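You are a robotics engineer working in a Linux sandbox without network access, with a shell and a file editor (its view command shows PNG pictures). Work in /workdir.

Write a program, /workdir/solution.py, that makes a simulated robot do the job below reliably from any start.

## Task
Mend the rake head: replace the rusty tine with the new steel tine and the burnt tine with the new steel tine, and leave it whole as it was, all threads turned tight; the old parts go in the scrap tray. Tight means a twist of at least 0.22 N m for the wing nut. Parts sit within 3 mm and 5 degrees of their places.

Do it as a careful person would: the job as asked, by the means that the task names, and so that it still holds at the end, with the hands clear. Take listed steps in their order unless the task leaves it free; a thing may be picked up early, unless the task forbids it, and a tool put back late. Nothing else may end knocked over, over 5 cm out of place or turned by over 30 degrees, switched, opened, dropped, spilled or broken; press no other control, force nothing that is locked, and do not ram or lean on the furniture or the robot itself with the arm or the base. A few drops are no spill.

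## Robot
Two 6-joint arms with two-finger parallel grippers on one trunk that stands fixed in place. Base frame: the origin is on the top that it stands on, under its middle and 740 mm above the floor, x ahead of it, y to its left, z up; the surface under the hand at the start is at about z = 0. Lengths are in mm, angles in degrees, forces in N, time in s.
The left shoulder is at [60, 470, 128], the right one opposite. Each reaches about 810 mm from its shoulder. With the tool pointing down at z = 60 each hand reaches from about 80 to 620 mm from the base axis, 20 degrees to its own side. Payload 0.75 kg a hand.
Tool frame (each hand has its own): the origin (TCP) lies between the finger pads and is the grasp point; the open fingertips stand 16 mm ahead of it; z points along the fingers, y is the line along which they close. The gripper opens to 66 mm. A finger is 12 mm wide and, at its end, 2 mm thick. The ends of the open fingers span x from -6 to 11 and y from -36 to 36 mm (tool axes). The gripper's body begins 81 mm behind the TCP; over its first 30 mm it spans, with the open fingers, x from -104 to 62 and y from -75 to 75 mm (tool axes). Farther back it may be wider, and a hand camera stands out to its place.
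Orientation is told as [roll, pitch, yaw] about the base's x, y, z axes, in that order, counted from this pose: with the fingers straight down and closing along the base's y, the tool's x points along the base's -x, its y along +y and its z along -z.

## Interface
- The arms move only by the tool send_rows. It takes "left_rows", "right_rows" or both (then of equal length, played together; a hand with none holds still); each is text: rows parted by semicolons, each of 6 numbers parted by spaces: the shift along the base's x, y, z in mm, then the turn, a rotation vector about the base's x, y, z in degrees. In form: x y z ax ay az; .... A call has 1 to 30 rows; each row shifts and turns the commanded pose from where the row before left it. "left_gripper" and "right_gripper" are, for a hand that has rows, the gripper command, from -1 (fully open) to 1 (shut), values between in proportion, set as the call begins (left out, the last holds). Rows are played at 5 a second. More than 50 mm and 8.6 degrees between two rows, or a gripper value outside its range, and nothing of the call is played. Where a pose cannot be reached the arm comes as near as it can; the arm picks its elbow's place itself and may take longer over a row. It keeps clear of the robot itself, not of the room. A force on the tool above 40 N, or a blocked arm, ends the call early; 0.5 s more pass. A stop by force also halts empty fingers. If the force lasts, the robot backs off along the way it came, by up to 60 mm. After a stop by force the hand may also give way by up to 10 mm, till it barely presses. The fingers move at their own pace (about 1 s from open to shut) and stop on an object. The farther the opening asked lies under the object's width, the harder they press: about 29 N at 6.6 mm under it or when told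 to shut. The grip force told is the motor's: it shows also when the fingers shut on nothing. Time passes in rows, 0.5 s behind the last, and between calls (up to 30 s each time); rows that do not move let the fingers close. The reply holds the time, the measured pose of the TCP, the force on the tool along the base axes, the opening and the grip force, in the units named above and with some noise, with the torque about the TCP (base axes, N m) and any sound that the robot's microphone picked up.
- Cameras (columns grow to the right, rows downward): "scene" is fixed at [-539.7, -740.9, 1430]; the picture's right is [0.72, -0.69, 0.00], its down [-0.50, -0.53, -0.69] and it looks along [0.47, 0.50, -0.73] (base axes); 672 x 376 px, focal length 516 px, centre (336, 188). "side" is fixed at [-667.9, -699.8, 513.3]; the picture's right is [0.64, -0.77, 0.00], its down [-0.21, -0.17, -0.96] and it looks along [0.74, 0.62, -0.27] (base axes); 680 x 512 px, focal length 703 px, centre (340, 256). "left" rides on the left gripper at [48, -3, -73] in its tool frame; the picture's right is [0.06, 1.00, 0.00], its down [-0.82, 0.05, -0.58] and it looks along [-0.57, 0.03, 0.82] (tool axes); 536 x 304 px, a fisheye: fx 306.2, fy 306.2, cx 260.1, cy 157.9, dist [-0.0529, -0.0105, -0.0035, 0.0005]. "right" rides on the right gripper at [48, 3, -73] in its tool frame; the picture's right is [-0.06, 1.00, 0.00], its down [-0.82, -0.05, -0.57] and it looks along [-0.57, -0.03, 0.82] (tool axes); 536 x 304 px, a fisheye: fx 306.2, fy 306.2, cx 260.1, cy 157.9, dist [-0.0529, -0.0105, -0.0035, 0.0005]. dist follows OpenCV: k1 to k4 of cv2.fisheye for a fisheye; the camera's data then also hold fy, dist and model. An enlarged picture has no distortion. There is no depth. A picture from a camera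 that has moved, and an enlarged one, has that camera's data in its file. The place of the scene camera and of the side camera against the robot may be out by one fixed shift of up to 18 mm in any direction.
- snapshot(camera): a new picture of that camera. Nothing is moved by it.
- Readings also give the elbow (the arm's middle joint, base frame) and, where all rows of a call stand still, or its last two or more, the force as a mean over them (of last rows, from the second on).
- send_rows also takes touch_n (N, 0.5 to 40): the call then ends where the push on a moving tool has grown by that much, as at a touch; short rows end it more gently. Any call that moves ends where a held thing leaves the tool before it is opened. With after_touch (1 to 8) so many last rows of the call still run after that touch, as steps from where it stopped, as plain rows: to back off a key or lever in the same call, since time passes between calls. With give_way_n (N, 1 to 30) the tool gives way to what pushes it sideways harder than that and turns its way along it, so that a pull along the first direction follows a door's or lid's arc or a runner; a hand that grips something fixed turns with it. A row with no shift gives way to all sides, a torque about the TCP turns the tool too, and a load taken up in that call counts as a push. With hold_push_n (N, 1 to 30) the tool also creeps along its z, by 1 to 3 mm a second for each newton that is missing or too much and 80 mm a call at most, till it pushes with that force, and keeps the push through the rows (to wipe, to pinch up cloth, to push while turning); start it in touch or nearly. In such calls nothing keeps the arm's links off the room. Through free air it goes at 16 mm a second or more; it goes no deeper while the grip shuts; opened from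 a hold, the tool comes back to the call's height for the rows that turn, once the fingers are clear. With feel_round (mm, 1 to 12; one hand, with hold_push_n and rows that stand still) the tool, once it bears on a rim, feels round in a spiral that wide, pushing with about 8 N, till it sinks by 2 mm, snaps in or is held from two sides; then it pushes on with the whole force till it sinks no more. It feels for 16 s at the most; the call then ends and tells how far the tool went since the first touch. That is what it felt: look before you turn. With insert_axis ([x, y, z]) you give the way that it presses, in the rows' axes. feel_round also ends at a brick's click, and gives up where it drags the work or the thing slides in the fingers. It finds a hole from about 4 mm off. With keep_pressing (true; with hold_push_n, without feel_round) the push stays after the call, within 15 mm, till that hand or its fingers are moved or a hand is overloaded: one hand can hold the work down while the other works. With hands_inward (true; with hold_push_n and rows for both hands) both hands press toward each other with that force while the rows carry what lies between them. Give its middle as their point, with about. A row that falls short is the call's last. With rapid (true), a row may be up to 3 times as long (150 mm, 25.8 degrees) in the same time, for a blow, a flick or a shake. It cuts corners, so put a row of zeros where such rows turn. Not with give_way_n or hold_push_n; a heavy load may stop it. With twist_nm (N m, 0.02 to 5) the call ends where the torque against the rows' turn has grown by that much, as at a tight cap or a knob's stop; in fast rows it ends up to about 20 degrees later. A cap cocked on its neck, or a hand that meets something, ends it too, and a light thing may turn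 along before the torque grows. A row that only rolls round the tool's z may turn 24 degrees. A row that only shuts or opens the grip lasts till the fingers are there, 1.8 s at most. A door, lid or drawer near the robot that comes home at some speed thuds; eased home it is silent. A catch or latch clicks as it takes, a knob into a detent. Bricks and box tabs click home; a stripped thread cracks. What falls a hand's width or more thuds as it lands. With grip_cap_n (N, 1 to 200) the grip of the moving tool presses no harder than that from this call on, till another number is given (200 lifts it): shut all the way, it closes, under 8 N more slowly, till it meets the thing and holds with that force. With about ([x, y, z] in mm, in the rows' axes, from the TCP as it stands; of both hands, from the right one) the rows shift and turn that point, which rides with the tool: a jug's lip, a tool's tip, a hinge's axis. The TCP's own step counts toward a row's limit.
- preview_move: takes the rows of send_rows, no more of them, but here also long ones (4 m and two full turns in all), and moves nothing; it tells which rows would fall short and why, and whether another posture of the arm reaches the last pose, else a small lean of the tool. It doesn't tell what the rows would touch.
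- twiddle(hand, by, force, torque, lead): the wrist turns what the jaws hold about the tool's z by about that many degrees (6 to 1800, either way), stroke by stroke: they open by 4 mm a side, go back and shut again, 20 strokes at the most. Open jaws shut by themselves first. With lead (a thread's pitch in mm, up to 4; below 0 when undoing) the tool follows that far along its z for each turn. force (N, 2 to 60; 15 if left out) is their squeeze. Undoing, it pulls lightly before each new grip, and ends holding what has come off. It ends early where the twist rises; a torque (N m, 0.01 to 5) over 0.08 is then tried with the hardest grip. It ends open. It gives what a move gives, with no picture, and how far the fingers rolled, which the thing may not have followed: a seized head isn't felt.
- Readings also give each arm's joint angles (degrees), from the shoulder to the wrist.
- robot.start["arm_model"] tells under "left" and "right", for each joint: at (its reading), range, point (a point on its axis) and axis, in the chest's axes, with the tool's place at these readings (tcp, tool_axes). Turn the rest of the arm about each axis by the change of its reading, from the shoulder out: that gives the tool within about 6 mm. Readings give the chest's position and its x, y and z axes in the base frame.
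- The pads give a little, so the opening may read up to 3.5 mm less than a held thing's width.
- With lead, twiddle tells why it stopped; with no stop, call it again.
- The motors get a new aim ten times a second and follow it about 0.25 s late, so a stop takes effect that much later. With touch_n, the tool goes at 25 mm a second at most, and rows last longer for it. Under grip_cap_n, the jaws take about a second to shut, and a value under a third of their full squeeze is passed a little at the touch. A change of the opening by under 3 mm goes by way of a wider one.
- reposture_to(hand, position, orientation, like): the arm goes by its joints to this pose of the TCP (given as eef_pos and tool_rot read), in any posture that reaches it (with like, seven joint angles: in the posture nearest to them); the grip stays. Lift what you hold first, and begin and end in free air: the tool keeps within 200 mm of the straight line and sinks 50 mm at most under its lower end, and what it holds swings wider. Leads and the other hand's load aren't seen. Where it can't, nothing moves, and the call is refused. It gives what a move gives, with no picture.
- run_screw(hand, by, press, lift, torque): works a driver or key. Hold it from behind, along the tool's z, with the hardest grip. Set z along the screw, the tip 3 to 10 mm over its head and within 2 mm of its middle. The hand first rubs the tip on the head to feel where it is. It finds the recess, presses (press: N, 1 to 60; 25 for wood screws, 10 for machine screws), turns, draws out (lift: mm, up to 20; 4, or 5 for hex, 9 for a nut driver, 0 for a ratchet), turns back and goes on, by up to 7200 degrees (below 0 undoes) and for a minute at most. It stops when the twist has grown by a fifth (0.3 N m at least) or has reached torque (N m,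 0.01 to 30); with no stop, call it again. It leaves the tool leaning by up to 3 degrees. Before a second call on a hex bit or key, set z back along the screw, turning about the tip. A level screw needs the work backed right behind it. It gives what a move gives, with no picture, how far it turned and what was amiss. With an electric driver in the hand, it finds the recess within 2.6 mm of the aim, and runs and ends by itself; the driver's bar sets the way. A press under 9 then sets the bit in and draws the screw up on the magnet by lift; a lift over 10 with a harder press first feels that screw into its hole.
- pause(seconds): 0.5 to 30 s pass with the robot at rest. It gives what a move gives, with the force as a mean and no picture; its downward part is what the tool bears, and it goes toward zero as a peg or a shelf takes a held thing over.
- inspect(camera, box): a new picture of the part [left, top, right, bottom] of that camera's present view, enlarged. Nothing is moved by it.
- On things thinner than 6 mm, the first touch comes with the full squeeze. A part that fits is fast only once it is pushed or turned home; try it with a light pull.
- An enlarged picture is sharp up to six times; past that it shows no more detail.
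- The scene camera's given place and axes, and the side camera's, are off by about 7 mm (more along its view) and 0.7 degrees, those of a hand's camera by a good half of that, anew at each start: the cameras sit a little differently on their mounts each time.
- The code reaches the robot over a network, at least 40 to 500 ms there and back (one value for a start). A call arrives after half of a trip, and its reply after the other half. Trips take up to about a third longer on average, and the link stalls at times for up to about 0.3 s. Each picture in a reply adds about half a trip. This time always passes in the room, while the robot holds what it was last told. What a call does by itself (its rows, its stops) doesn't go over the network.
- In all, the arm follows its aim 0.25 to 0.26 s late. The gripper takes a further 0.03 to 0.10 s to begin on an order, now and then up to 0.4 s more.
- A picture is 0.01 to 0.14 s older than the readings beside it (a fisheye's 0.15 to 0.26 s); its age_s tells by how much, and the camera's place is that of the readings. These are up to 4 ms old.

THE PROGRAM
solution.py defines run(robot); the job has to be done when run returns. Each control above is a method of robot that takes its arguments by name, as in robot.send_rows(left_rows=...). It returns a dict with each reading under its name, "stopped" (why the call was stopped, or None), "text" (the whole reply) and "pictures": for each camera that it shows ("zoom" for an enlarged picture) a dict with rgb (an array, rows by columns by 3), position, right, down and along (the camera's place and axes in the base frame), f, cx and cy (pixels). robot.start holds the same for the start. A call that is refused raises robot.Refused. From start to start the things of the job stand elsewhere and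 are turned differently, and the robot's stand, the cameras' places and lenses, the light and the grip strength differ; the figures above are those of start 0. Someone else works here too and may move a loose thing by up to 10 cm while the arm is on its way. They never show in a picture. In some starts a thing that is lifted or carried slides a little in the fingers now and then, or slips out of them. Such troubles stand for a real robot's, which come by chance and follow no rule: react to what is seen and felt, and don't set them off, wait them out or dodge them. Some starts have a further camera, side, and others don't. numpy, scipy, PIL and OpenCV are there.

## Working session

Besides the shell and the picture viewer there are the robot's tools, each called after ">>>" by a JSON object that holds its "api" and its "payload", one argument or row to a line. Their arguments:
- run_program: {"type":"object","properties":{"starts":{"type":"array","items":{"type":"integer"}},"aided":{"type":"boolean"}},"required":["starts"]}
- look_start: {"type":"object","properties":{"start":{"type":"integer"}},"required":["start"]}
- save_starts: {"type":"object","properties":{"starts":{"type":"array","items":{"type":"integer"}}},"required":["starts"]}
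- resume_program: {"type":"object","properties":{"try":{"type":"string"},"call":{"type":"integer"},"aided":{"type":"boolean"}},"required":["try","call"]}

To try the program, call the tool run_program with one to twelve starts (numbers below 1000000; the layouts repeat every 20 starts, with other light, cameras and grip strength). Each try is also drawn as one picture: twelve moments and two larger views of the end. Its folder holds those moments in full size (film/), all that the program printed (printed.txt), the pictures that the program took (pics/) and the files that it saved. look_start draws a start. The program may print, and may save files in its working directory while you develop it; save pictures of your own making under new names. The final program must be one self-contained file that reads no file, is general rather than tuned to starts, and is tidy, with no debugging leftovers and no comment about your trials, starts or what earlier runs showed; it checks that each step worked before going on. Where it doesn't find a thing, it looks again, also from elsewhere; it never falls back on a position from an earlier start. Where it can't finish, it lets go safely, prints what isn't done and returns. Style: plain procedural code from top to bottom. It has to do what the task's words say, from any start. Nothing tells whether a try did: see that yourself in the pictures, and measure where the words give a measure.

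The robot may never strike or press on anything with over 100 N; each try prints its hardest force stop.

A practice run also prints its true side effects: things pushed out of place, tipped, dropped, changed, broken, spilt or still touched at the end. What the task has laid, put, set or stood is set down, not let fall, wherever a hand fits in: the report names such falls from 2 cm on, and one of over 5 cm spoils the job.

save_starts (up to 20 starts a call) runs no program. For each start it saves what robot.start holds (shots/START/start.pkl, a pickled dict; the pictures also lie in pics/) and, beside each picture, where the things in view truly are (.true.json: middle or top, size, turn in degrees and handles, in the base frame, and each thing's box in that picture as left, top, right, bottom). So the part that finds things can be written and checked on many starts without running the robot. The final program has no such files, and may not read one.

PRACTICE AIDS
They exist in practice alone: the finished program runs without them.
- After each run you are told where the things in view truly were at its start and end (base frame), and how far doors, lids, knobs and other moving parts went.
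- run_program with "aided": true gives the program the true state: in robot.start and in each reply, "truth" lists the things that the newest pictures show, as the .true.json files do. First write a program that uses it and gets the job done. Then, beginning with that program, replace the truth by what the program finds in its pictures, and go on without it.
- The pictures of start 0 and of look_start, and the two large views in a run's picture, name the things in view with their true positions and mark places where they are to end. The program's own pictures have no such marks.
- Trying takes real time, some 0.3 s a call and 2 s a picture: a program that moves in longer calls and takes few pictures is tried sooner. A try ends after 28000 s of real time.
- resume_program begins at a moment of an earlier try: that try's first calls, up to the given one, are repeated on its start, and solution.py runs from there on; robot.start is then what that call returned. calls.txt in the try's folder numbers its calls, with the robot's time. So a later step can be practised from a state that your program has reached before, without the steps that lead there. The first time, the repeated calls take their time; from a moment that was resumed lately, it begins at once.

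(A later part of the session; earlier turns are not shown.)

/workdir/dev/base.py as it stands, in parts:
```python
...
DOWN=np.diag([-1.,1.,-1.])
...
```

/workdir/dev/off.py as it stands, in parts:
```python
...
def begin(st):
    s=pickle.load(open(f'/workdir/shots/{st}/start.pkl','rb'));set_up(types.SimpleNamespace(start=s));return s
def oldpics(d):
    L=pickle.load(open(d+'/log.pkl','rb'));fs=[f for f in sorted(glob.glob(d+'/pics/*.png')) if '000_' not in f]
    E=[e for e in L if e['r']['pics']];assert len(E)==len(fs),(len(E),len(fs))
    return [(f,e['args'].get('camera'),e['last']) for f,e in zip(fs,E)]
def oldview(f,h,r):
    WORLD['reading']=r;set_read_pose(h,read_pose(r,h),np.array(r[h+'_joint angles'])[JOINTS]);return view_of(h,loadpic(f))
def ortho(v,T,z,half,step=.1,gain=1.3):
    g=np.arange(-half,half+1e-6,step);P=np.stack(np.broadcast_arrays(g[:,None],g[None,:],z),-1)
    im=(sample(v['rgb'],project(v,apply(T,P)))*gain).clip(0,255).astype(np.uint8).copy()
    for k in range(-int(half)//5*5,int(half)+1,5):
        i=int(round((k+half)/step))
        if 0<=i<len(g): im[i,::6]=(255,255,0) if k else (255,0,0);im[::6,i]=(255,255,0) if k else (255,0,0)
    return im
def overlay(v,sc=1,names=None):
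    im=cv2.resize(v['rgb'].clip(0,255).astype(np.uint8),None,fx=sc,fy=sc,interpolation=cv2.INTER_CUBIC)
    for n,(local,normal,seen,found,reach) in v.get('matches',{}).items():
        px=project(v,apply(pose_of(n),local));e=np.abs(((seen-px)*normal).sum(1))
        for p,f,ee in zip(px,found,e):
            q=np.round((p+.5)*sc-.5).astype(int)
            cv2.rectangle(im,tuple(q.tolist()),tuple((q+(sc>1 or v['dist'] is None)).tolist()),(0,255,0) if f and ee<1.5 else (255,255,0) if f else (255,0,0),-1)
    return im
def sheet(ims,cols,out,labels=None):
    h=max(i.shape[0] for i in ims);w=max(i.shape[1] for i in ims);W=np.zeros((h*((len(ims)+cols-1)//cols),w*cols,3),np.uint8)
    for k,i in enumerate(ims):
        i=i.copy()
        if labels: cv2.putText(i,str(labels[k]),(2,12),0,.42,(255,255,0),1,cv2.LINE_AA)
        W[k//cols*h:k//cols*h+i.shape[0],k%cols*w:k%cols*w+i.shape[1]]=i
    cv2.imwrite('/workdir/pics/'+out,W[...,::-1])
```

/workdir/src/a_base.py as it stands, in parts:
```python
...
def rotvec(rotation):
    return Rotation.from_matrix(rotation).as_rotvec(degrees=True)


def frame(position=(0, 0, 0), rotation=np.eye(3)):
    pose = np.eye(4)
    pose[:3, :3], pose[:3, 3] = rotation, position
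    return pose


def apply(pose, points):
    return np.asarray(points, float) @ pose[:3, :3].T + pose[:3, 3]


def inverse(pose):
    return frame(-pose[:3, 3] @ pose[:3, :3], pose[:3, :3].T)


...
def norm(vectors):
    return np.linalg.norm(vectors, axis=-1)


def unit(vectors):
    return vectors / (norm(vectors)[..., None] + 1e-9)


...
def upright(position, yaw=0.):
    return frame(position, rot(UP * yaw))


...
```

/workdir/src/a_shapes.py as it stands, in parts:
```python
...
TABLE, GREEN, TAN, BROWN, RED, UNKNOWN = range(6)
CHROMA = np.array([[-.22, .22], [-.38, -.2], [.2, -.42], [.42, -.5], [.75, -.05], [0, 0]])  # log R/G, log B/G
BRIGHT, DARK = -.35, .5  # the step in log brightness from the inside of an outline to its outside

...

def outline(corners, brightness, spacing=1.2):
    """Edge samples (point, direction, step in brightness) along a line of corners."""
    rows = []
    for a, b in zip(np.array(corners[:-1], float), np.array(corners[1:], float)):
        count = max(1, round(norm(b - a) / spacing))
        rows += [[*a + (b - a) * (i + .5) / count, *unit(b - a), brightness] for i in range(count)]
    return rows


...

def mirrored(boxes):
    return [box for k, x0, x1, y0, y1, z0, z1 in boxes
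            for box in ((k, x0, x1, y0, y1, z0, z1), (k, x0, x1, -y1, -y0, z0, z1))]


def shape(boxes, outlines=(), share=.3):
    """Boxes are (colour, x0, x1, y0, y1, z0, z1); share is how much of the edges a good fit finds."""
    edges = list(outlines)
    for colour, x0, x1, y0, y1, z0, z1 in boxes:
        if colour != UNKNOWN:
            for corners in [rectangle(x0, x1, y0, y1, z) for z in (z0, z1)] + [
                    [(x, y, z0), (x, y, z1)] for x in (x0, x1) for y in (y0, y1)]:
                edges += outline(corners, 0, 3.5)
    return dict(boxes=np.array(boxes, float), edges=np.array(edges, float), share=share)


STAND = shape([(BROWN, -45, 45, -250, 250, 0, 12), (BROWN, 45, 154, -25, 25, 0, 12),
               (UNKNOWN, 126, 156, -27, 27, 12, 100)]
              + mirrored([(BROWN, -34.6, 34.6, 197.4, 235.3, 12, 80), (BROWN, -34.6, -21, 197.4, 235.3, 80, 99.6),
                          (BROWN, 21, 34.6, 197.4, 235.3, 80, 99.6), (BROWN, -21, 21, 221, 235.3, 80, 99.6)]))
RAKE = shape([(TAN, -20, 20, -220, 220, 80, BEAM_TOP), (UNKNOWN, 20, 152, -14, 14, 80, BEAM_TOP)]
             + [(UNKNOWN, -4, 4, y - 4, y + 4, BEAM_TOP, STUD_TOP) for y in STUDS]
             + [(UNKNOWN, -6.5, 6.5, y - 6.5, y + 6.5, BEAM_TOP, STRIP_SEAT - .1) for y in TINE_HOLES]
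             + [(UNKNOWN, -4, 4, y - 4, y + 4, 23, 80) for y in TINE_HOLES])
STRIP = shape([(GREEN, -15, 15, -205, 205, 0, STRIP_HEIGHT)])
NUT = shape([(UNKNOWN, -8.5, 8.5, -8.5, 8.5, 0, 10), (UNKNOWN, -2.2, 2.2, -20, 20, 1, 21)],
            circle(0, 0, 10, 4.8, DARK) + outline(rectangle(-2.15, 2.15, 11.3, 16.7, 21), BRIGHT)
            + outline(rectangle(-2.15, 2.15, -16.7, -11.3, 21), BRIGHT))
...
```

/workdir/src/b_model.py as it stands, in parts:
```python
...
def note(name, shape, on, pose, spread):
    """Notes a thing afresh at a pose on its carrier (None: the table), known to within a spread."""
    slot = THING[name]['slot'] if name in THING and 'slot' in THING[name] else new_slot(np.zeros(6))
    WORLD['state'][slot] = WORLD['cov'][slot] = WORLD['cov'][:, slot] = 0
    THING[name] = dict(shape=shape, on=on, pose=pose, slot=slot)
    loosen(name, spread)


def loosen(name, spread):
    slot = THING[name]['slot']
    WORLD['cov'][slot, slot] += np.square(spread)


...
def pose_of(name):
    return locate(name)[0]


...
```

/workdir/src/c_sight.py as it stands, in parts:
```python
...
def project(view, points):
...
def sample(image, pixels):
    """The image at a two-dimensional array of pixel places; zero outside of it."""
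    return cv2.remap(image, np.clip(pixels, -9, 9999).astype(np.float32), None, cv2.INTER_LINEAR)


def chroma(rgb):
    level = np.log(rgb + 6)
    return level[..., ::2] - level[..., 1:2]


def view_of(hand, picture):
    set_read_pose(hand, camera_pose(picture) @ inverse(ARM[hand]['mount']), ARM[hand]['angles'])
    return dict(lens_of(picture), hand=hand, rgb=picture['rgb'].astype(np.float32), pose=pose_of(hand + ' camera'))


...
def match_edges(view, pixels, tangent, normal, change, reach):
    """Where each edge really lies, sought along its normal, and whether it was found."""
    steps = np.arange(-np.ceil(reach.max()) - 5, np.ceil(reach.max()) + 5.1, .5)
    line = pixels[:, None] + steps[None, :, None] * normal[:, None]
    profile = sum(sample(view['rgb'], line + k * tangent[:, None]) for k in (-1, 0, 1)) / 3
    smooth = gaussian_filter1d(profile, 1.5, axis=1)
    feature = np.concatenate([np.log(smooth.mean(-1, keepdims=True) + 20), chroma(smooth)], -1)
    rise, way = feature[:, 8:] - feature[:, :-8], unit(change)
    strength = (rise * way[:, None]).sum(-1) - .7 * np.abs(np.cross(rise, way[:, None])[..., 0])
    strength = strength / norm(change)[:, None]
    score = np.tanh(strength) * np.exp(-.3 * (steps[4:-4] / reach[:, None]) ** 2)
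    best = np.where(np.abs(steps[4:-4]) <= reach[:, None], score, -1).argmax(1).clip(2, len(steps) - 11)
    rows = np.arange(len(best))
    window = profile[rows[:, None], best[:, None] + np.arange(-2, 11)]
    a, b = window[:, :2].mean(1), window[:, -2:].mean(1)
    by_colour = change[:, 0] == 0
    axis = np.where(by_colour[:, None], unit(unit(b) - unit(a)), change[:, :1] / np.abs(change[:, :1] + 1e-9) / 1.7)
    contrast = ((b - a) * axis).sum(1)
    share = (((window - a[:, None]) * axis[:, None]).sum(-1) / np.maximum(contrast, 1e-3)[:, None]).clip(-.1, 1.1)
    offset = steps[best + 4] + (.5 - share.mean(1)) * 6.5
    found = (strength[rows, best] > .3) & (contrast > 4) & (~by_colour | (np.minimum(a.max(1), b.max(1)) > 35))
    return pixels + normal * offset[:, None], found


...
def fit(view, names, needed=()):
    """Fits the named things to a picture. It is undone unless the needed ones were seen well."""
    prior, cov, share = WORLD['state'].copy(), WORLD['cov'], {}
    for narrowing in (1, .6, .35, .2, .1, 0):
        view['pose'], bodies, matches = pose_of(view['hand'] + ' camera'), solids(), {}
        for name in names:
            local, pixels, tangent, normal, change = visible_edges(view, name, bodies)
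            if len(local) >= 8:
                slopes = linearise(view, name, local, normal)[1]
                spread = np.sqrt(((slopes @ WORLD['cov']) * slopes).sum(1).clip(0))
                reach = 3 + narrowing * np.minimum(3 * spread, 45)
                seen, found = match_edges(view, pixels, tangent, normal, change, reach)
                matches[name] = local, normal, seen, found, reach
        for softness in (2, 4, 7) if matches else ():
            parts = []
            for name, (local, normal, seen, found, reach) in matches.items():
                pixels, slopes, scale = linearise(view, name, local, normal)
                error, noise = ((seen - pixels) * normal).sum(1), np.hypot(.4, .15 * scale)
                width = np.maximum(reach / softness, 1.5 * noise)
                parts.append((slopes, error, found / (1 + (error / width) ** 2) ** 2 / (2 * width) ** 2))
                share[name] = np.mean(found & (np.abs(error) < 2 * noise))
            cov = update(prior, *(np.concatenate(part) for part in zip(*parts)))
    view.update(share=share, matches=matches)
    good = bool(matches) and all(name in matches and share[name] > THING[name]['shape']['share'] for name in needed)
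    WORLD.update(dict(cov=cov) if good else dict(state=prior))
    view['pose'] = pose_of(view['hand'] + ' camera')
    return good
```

View /workdir/pics/b.png

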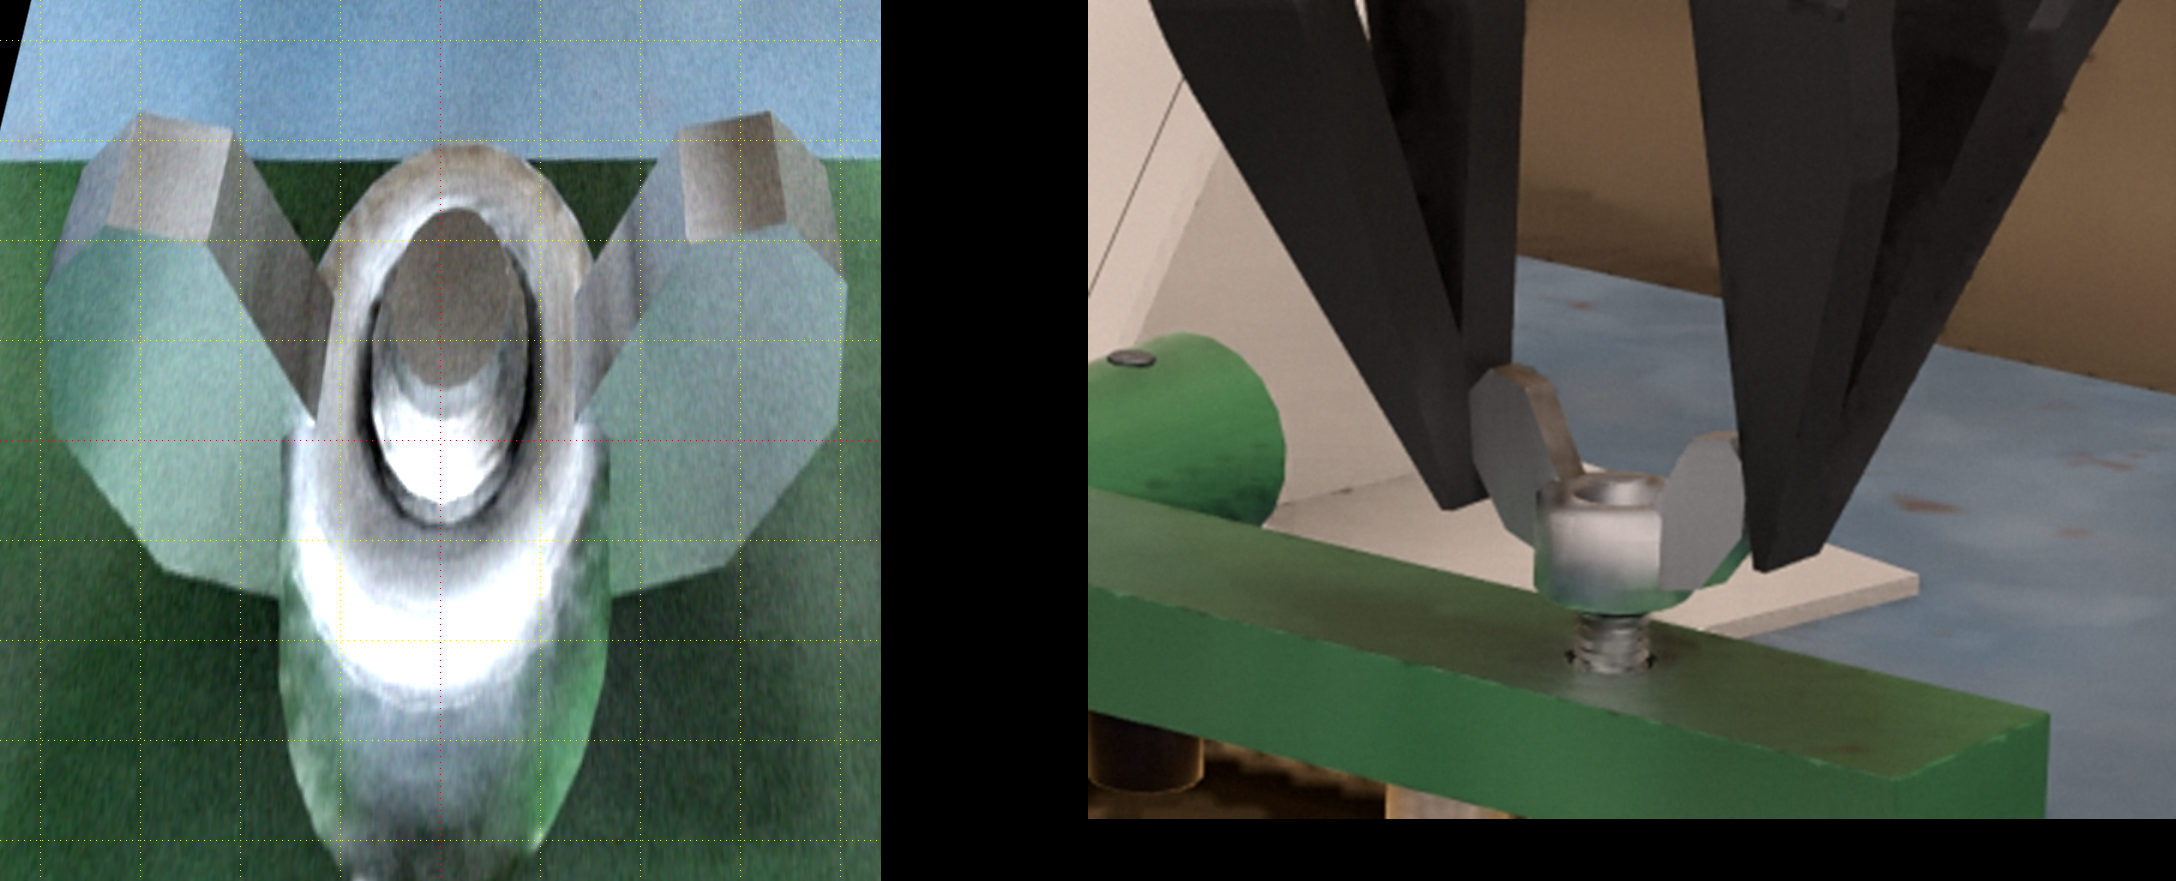

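```bash
cd /workdir/src && python3 - <<'EOF'
s=open('a_shapes.py').read()
a=s.index('BRIGHT, DARK');b=s.index('STUDS =')
s=s[:a]+"\n"+s[b:]
a=s.index('def outline');b=s.index('def mirrored')
s=s[:a]+'''def outline(corners, spacing, *more):
    """Samples (point, direction, and whatever more is given) along a line of corners."""
    rows = []
    for a, b in zip(np.array(corners[:-1], float), np.array(corners[1:], float)):
        count = max(1, round(norm(b - a) / spacing))
        rows += [[*a + (b - a) * (i + .5) / count, *unit(b - a), *more] for i in range(count)]
    return rows


def rectangle(x0, x1, y0, y1, z):
    return [(x0, y0, z), (x0, y1, z), (x1, y1, z), (x1, y0, z), (x0, y0, z)]


def lathe(profile, rims):
    """The contour of a turned part, from its (radius, height) profile and the corners that show as rims.

    A sample shows while the cosine between its facing and the way to the eye is within its two bounds.
    """
    rows = []
    for i, ((r0, z0), (r1, z1)) in enumerate(zip(profile, profile[1:])):
        for angle in np.arange(0, 360, 10):
            turn = rot(UP * angle)
            facing = turn @ unit(np.array([z0 - z1, 0., r1 - r0]))
            rows += outline([turn @ (r0, 0, z0), turn @ (r1, 0, z1)], 1.5, *facing, -.07, .07)
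            rows += [[*turn @ (profile[k][0], 0, profile[k][1]), *turn[:, 1], *facing, 0, 1]
                     for k in (i, i + 1) if rims.get(k) in (i, 'both')]
    return rows


def wings(profile, half):
    """The contour of two flat wings along y, from their (radius, height) profile and half thickness."""
    rows = []
    for side in (-1, 1):
        for x in (-half, half):
            rows += outline([(x, side * r, z) for r, z in profile], 1.2, np.sign(x), 0, 0, 0, 1)
        for (r0, z0), (r1, z1) in zip(profile, profile[1:]):
            corners = [(-half, side * r0, z0), (-half, side * r1, z1), (half, side * r1, z1), (half, side * r0, z0)]
            rows += outline(corners + corners[:1], 1.5, *unit(np.array([0., side * (z0 - z1), r1 - r0])), .1, 1)
    return rows


'''+s[b:]
a=s.index('def shape');b=s.index('STAND =')
s=s[:a]+'''def shape(boxes, contour=()):
    """Boxes are (colour, x0, x1, y0, y1, z0, z1); those of a known colour give edges."""
    edges = []
    for colour, x0, x1, y0, y1, z0, z1 in boxes:
        if colour != UNKNOWN:
            posts = [[(x, y, z0), (x, y, z1)] for x in (x0, x1) for y in (y0, y1)]
            for corners in posts + [rectangle(x0, x1, y0, y1, z) for z in (z0, z1)]:
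                edges += outline(corners, 3.5, 0)
    return dict(boxes=np.array(boxes, float), edges=np.array(edges), contour=np.array(contour))


'''+s[b:]
a=s.index('NUT = shape')
s=s[:a]+'''NUT = shape([(UNKNOWN, -8.5, 8.5, -8.5, 8.5, 0, 11), (UNKNOWN, -2.2, 2.2, -20, 20, 2, 21)],
            lathe([(4.3, 10.7), (7.5, 10.7), (8.4, 9.7), (8.4, 0)], {0: 0, 3: 2})
            + wings([(6.5, 10.7), (12.1, 20), (17, 21), (20, 17.6), (19.6, 10.8), (14, 3.8), (8.3, 2.2)], 2.15))
STUD = shape([], lathe([(2.8, 0), (2.9, 0), (4, -1.5), (4, -14)], {0: 0}))


def fingers(opening):
    """The outline of the dark fingertips in the hand's own camera, with the step in brightness across it."""
    rows, y = [], opening / 2 - .19
    for side in (-1, 1):
        for corners in ([(8.5, y, 16), (-1.07, y, 16.1), (-12.26, y + 3.2, -14)],
                        [(12.8, y + 10.7, -4), (8.5, y + 2.95, 16)]):
            rows += outline([(x, side * across, z) for x, across, z in corners], 1.5, -side * .5)[1:-1]
    return dict(boxes=[], edges=np.array(rows))


'''
open('a_shapes.py','w').write(s)
s=open('c_sight.py').read()
s=s.replace("share[name] > THING[name]['shape']['share']","share[name] > .3")
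s=s.replace('''    axis = np.where(by_colour[:, None], unit(unit(b) - unit(a)), change[:, :1] / np.abs(change[:, :1] + 1e-9) / 1.7)
''','''    axis = unit(np.where(by_colour[:, None], unit(b) - unit(a), b - a))
''')
s=s.replace('''    feature = np.concatenate([np.log(smooth.mean(-1, keepdims=True) + 20), chroma(smooth)], -1)
''','''    feature = features(smooth)
''')
s=s.replace('''def view_of(''','''def features(rgb):
    return np.concatenate([np.log(rgb.mean(-1, keepdims=True) + 20), chroma(rgb)], -1)


def view_of(''')
s+='''def pinpoint(view, name, spread, rounds=6):
    """Moves a small steel part, within a spread, onto its contour in a picture; returns how well it shows."""
    start, contour, spread = pose_of(name), THING[name]['shape']['contour'], np.array(spread, float)
    eye, draw = view['pose'][:3, 3], np.random.default_rng(0)
    scale = view['f'] / norm(start[:3, 3] - eye)
    mean, width, shown = np.zeros(6), np.eye(6), 0.
    for blur in np.geomspace(.55 * scale, 1, rounds).clip(1):
        image = features(cv2.GaussianBlur(view['rgb'], None, blur))
        slopes = [cv2.Sobel(image, -1, *way) * blur / 8 for way in ((1, 0), (0, 1))]
        pose = start @ frame((mean * spread)[:3], rot((mean * spread)[3:]))
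        points = apply(pose, contour[:, :3])
        facing = (contour[:, 6:9] @ pose[:3, :3].T * unit(eye - points)).sum(1)
        pixels = project(view, points)
        tangent = project(view, points + contour[:, 3:6] @ pose[:3, :3].T / 2) - pixels
        keep = (facing > contour[:, 9]) & (facing < contour[:, 10]) & (pixels > 2).all(1) & (pixels < view['size'] - 3).all(1)
        if keep.sum() < 12:
            return 0.
        weight, (tx, ty) = norm(tangent[keep]), unit(tangent[keep]).T[..., None]
        trials = mean + draw.normal(size=(1200, 6)) @ width.T
        turns = Rotation.from_rotvec((trials * spread)[:, 3:], degrees=True).as_matrix()
        places = project(view, apply(start, contour[keep, :3] @ turns.swapaxes(1, 2) + (trials * spread)[:, None, :3]))
        gx, gy = (sample(slope, places) for slope in slopes)
        strength = (norm(gx * ty - gy * tx) - norm(gx * tx + gy * ty)).clip(0)
        scores = strength / (strength + .04) @ weight / weight.sum()
        best = np.argsort(.002 * (trials ** 2).sum(1) - scores)[:40]
        width = np.linalg.cholesky(1.2 * np.cov(trials[best].T) + .1 * width @ width.T)
        mean, shown = trials[best].mean(0), scores[best].mean()
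    thing = THING[name]
    pose = start @ frame((mean * spread)[:3], rot((mean * spread)[3:]))
    note(name, thing['shape'], thing['on'], inverse(pose_of(thing['on'])) @ pose, np.zeros(6))
    return shown


'''
open('c_sight.py','w').write(s)
EOF
cat >> ../dev/off.py <<'EOF'
def contour_on(im,v,name,col=(255,255,0),sc=1):
    T=pose_of(name);c=THING[name]['shape']['contour'];P=apply(T,c[:,:3]);f=(c[:,6:9]@T[:3,:3].T*unit(v['pose'][:3,3]-P)).sum(1)
    for p in project(v,P[(f>c[:,9])&(f<c[:,10])]):
        q=np.round((p+.5)*sc-.5).astype(int);cv2.rectangle(im,tuple(q.tolist()),tuple((q+1).tolist()),col,-1)
    return im
EOF
cat > ../dev/t2.py <<'EOF'
from off import *
begin(0)
note('stand',STAND,None,upright((310,100,0)),[0,0,0,0,0,0]);note('rake',RAKE,'stand',frame(),[1,1,.1,0,0,.1]);note('strip',STRIP,'rake',frame((0,0,120)),[.4,.4,.1,0,0,.1])
ims=[];lab=[]
for d in('004','006','009'):
  P=oldpics(f'../runs/{d}_start0')
  if d=='009': P=P[::-1]
  for f,h,r in P:
    if h!='right': continue
    k=int(f.split('/')[-1][:3]);v=oldview(f,h,r);loosen('rake',[.3,.3,0,0,0,.05])
    note('fingers',fingers(r[h+'_gripper_width']),h,frame(),np.zeros(6))
    ok=fit(v,['stand','rake','strip','fingers'])
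    if (d,k) in(('004',16),('006',38),('006',42),('006',51),('009',89),('009',91),('006',16),('004',15)):
        t=time.time()
        if d=='009':
            note('nut',NUT,h,frame((0,0,19),DOWN),np.zeros(6));s=pinpoint(v,'nut',[1.5,.5,2,2,5,5])
            note('stud',STUD,'rake',frame((0,-160,148)),np.zeros(6));s2=pinpoint(v,'stud',[1,1,0,0,0,0]);print('stud',s2,THING['stud']['pose'][:3,3])
        else:
            best=[]
            for y in(0,30,60,90,120,150):
                note('nut',NUT,'rake',upright((0,-160,134),y),np.zeros(6));best.append((pinpoint(v,'nut',[1,1,0,0,0,12],4),THING['nut']['pose']))
            print(np.array([b[0] for b in best]));note('nut',NUT,'rake',max(best,key=lambda b:b[0])[1],np.zeros(6));s=pinpoint(v,'nut',[1,1,1,0,0,4])
        p=THING['nut']['pose'];print(d,k,round(s,2),p[:3,3],rotvec(p[:3,:3]@(DOWN if d=='009' else np.eye(3))),round(time.time()-t,1))
        if 'zoom' in f:
            im=contour_on(overlay(v),v,'nut');ims.append(contour_on(im,v,'stud') if d=='009' else im)
sheet(ims,3,'a.png')
EOF
cd ../dev && python3 t2.py
```

```text
[0.56 0.56 0.31 0.32 0.33 0.55]
004 15 0.56 [  -0.14 -158.13  134.09] [ 0.    0.   -0.05] 1.9
[0.59 0.55 0.22 0.25 0.25 0.55]
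004 16 0.6 [  -0.05 -157.81  134.49] [ 0.    0.   -0.23] 1.9
[0.57 0.57 0.29 0.31 0.28 0.57]
006 16 0.57 [   0.39 -159.72  133.85] [ 0.   -0.   -0.18] 2.0
[0.49 0.46 0.23 0.23 0.23 0.47]
006 38 0.54 [  -0.07 -159.13  134.9 ] [-0.    0.    0.08] 2.1
[0.52 0.48 0.23 0.29 0.23 0.47]
006 42 0.58 [  -0.04 -158.8   134.9 ] [0.   0.   0.02] 1.9
stud 0.610625647525133 [  -0.04 -159.3   148.  ]
009 91 0.63 [ 0.74  0.11 23.26] [-1.05 -1.11  8.87] 0.7
stud 0.5602266877654455 [   0.18 -159.55  148.  ]
009 89 0.6 [ 0.74  0.   23.3 ] [ 0.03 -0.29  9.76] 0.8
```

View /workdir/pics/a.png

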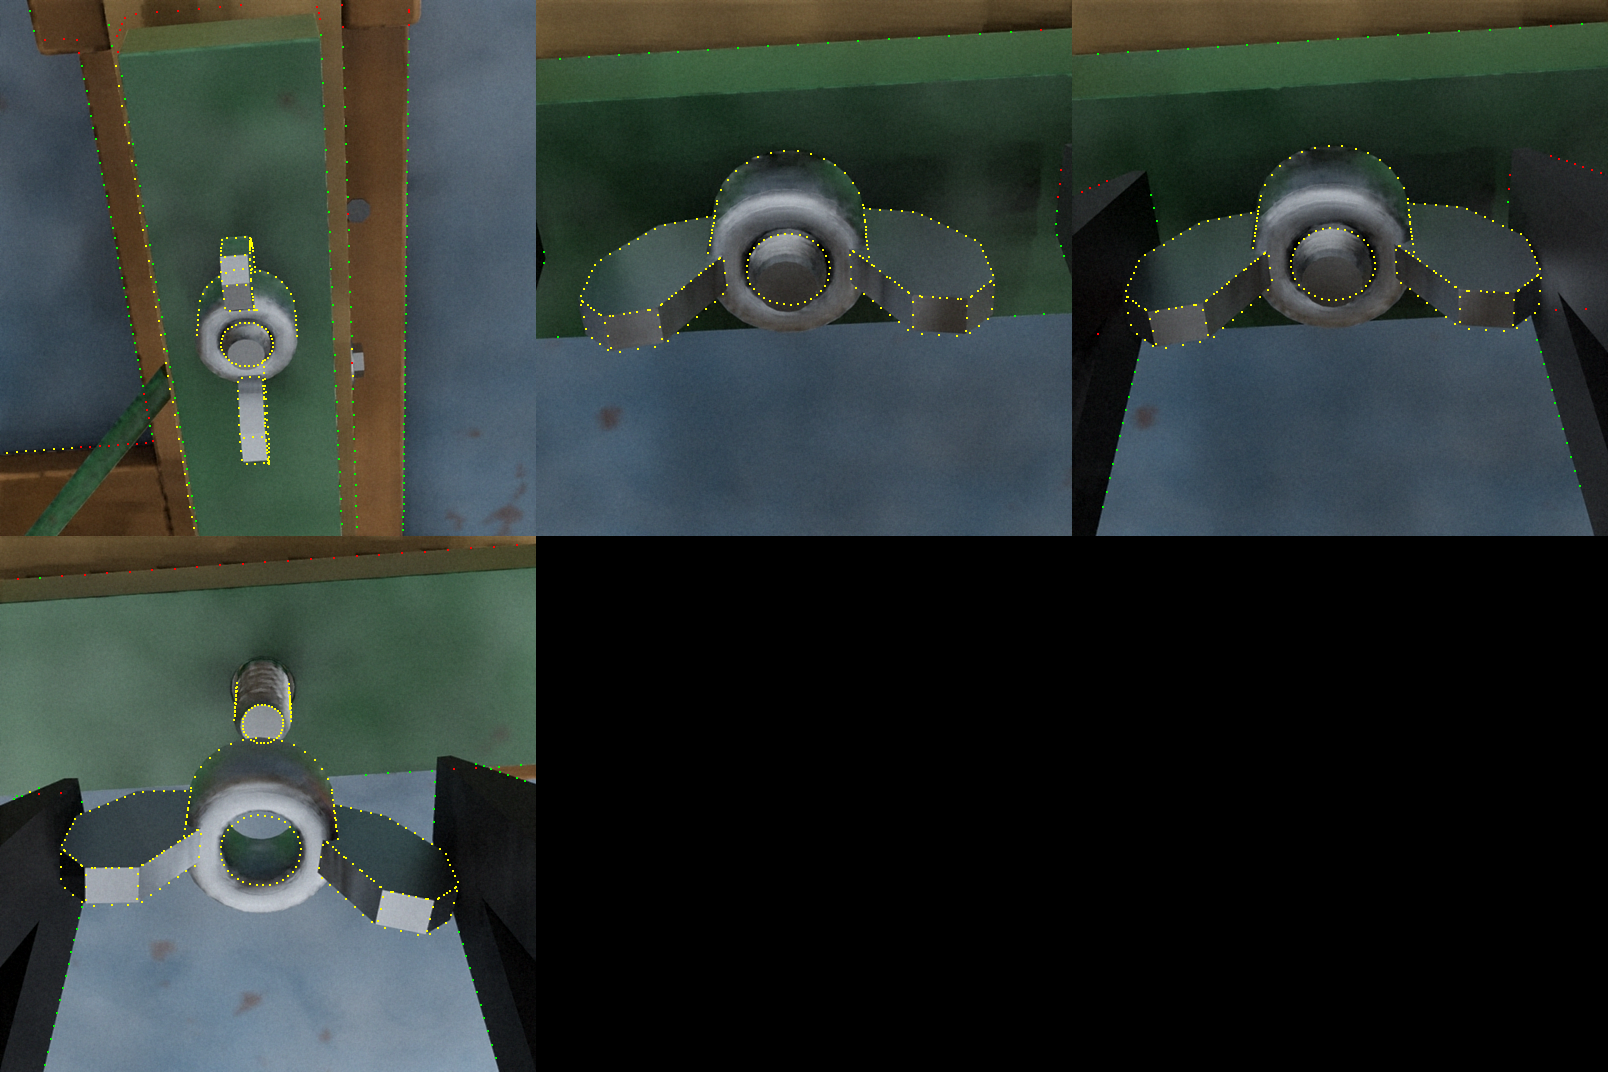

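```bash
cd /workdir/src && python3 - <<'EOF'
s=open('a_shapes.py').read()
s=s.replace("lathe([(4.3, 10.7), (7.5, 10.7), (8.4, 9.7), (8.4, 0)], {0: 0, 3: 2})","lathe([(4.6, 10.7), (8.1, 10.4), (8.4, 9.7), (8.4, 0)], {0: 0, 1: 0, 3: 2})")
open('a_shapes.py','w').write(s)
EOF
cat > ../dev/t3.py <<'EOF'
from off import *
ims=[]
for st in(0,1):
  begin(st)
  note('stand',STAND,None,upright((310,100,0)),[0,0,0,0,0,0]);note('rake',RAKE,'stand',frame(),[1,1,.1,0,0,.1]);note('strip',STRIP,'rake',frame((0,0,120)),[.4,.4,.1,0,0,.1])
  for f,h,r in oldpics(f'../runs/004_start{st}'):
    k=int(f.split('/')[-1][:3]);v=oldview(f,h,r)
    if k in(7,8,10,11): continue
    note('fingers',fingers(r[h+'_gripper_width']),h,frame(),np.zeros(6));p0=pose_of(h)
    ok=fit(v,['stand','rake','strip','fingers'])
    if st: print(k,h,gap(p0,pose_of(h)),{k:round(float(s),2) for k,s in v['share'].items()})
    if k==32: print(v['pose'][:3,3]);ims+=[ortho(v,frame((310,446,0)),z,60,.25) for z in(70,127)]
    if k==21: ims+=[ortho(v,frame((310,-265,0)),30,96,.4)]
sheet(ims,3,'a.png')
EOF
cd ../dev && python3 t3.py
```

```text
[221.77 436.71 283.32]
2 right [ 4.93 -6.93  1.01 -1.04  0.75  3.75] {'stand': 0.8, 'rake': 0.84, 'strip': 0.57, 'fingers': 0.94}
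4 right [-0.68 -0.    1.19  0.05 -0.28  0.35] {'stand': 0.88, 'rake': 0.56, 'strip': 0.33, 'fingers': 0.87}
15 right [-0.23  2.33 -0.88  0.09 -0.01  0.06] {'stand': 0.87, 'rake': 0.28, 'strip': 0.86, 'fingers': 0.97}
16 right [ 0.18  0.12 -0.13  0.03  0.01 -0.01] {'stand': 0.81, 'rake': 0.68, 'strip': 0.81}
18 right [ 0.86  1.04 -1.   -0.16  0.16  0.  ] {'stand': 0.9, 'rake': 0.5, 'strip': 0.93, 'fingers': 1.0}
21 right [ 0.47 -0.74 -0.14 -0.33 -0.07 -0.15] {'stand': 0.81, 'rake': 0.86, 'strip': 0.89, 'fingers': 1.0}
23 left [ 0.09  0.15 -0.75  1.54 -1.47 -6.38] {'stand': 0.65, 'rake': 0.87, 'strip': 0.8, 'fingers': 0.94}
26 left [ 0.55  0.84 -0.65  0.22  0.05  0.23] {'stand': 0.51, 'rake': 0.21, 'strip': 0.81, 'fingers': 0.95}
28 left [-0.05  0.56 -1.41 -0.22  0.03  0.03] {'stand': 0.79, 'rake': 0.06, 'strip': 1.0, 'fingers': 0.97}
31 left [ 0.37 -0.88  0.63 -0.17 -0.02 -0.13] {'stand': 0.45, 'rake': 0.5, 'strip': 0.0, 'fingers': 0.83}
32 left [ 0.01 -0.   -0.03 -0.01  0.02 -0.01] {'stand': 0.09, 'fingers': 0.91}
[223.52 450.47 277.24]
```

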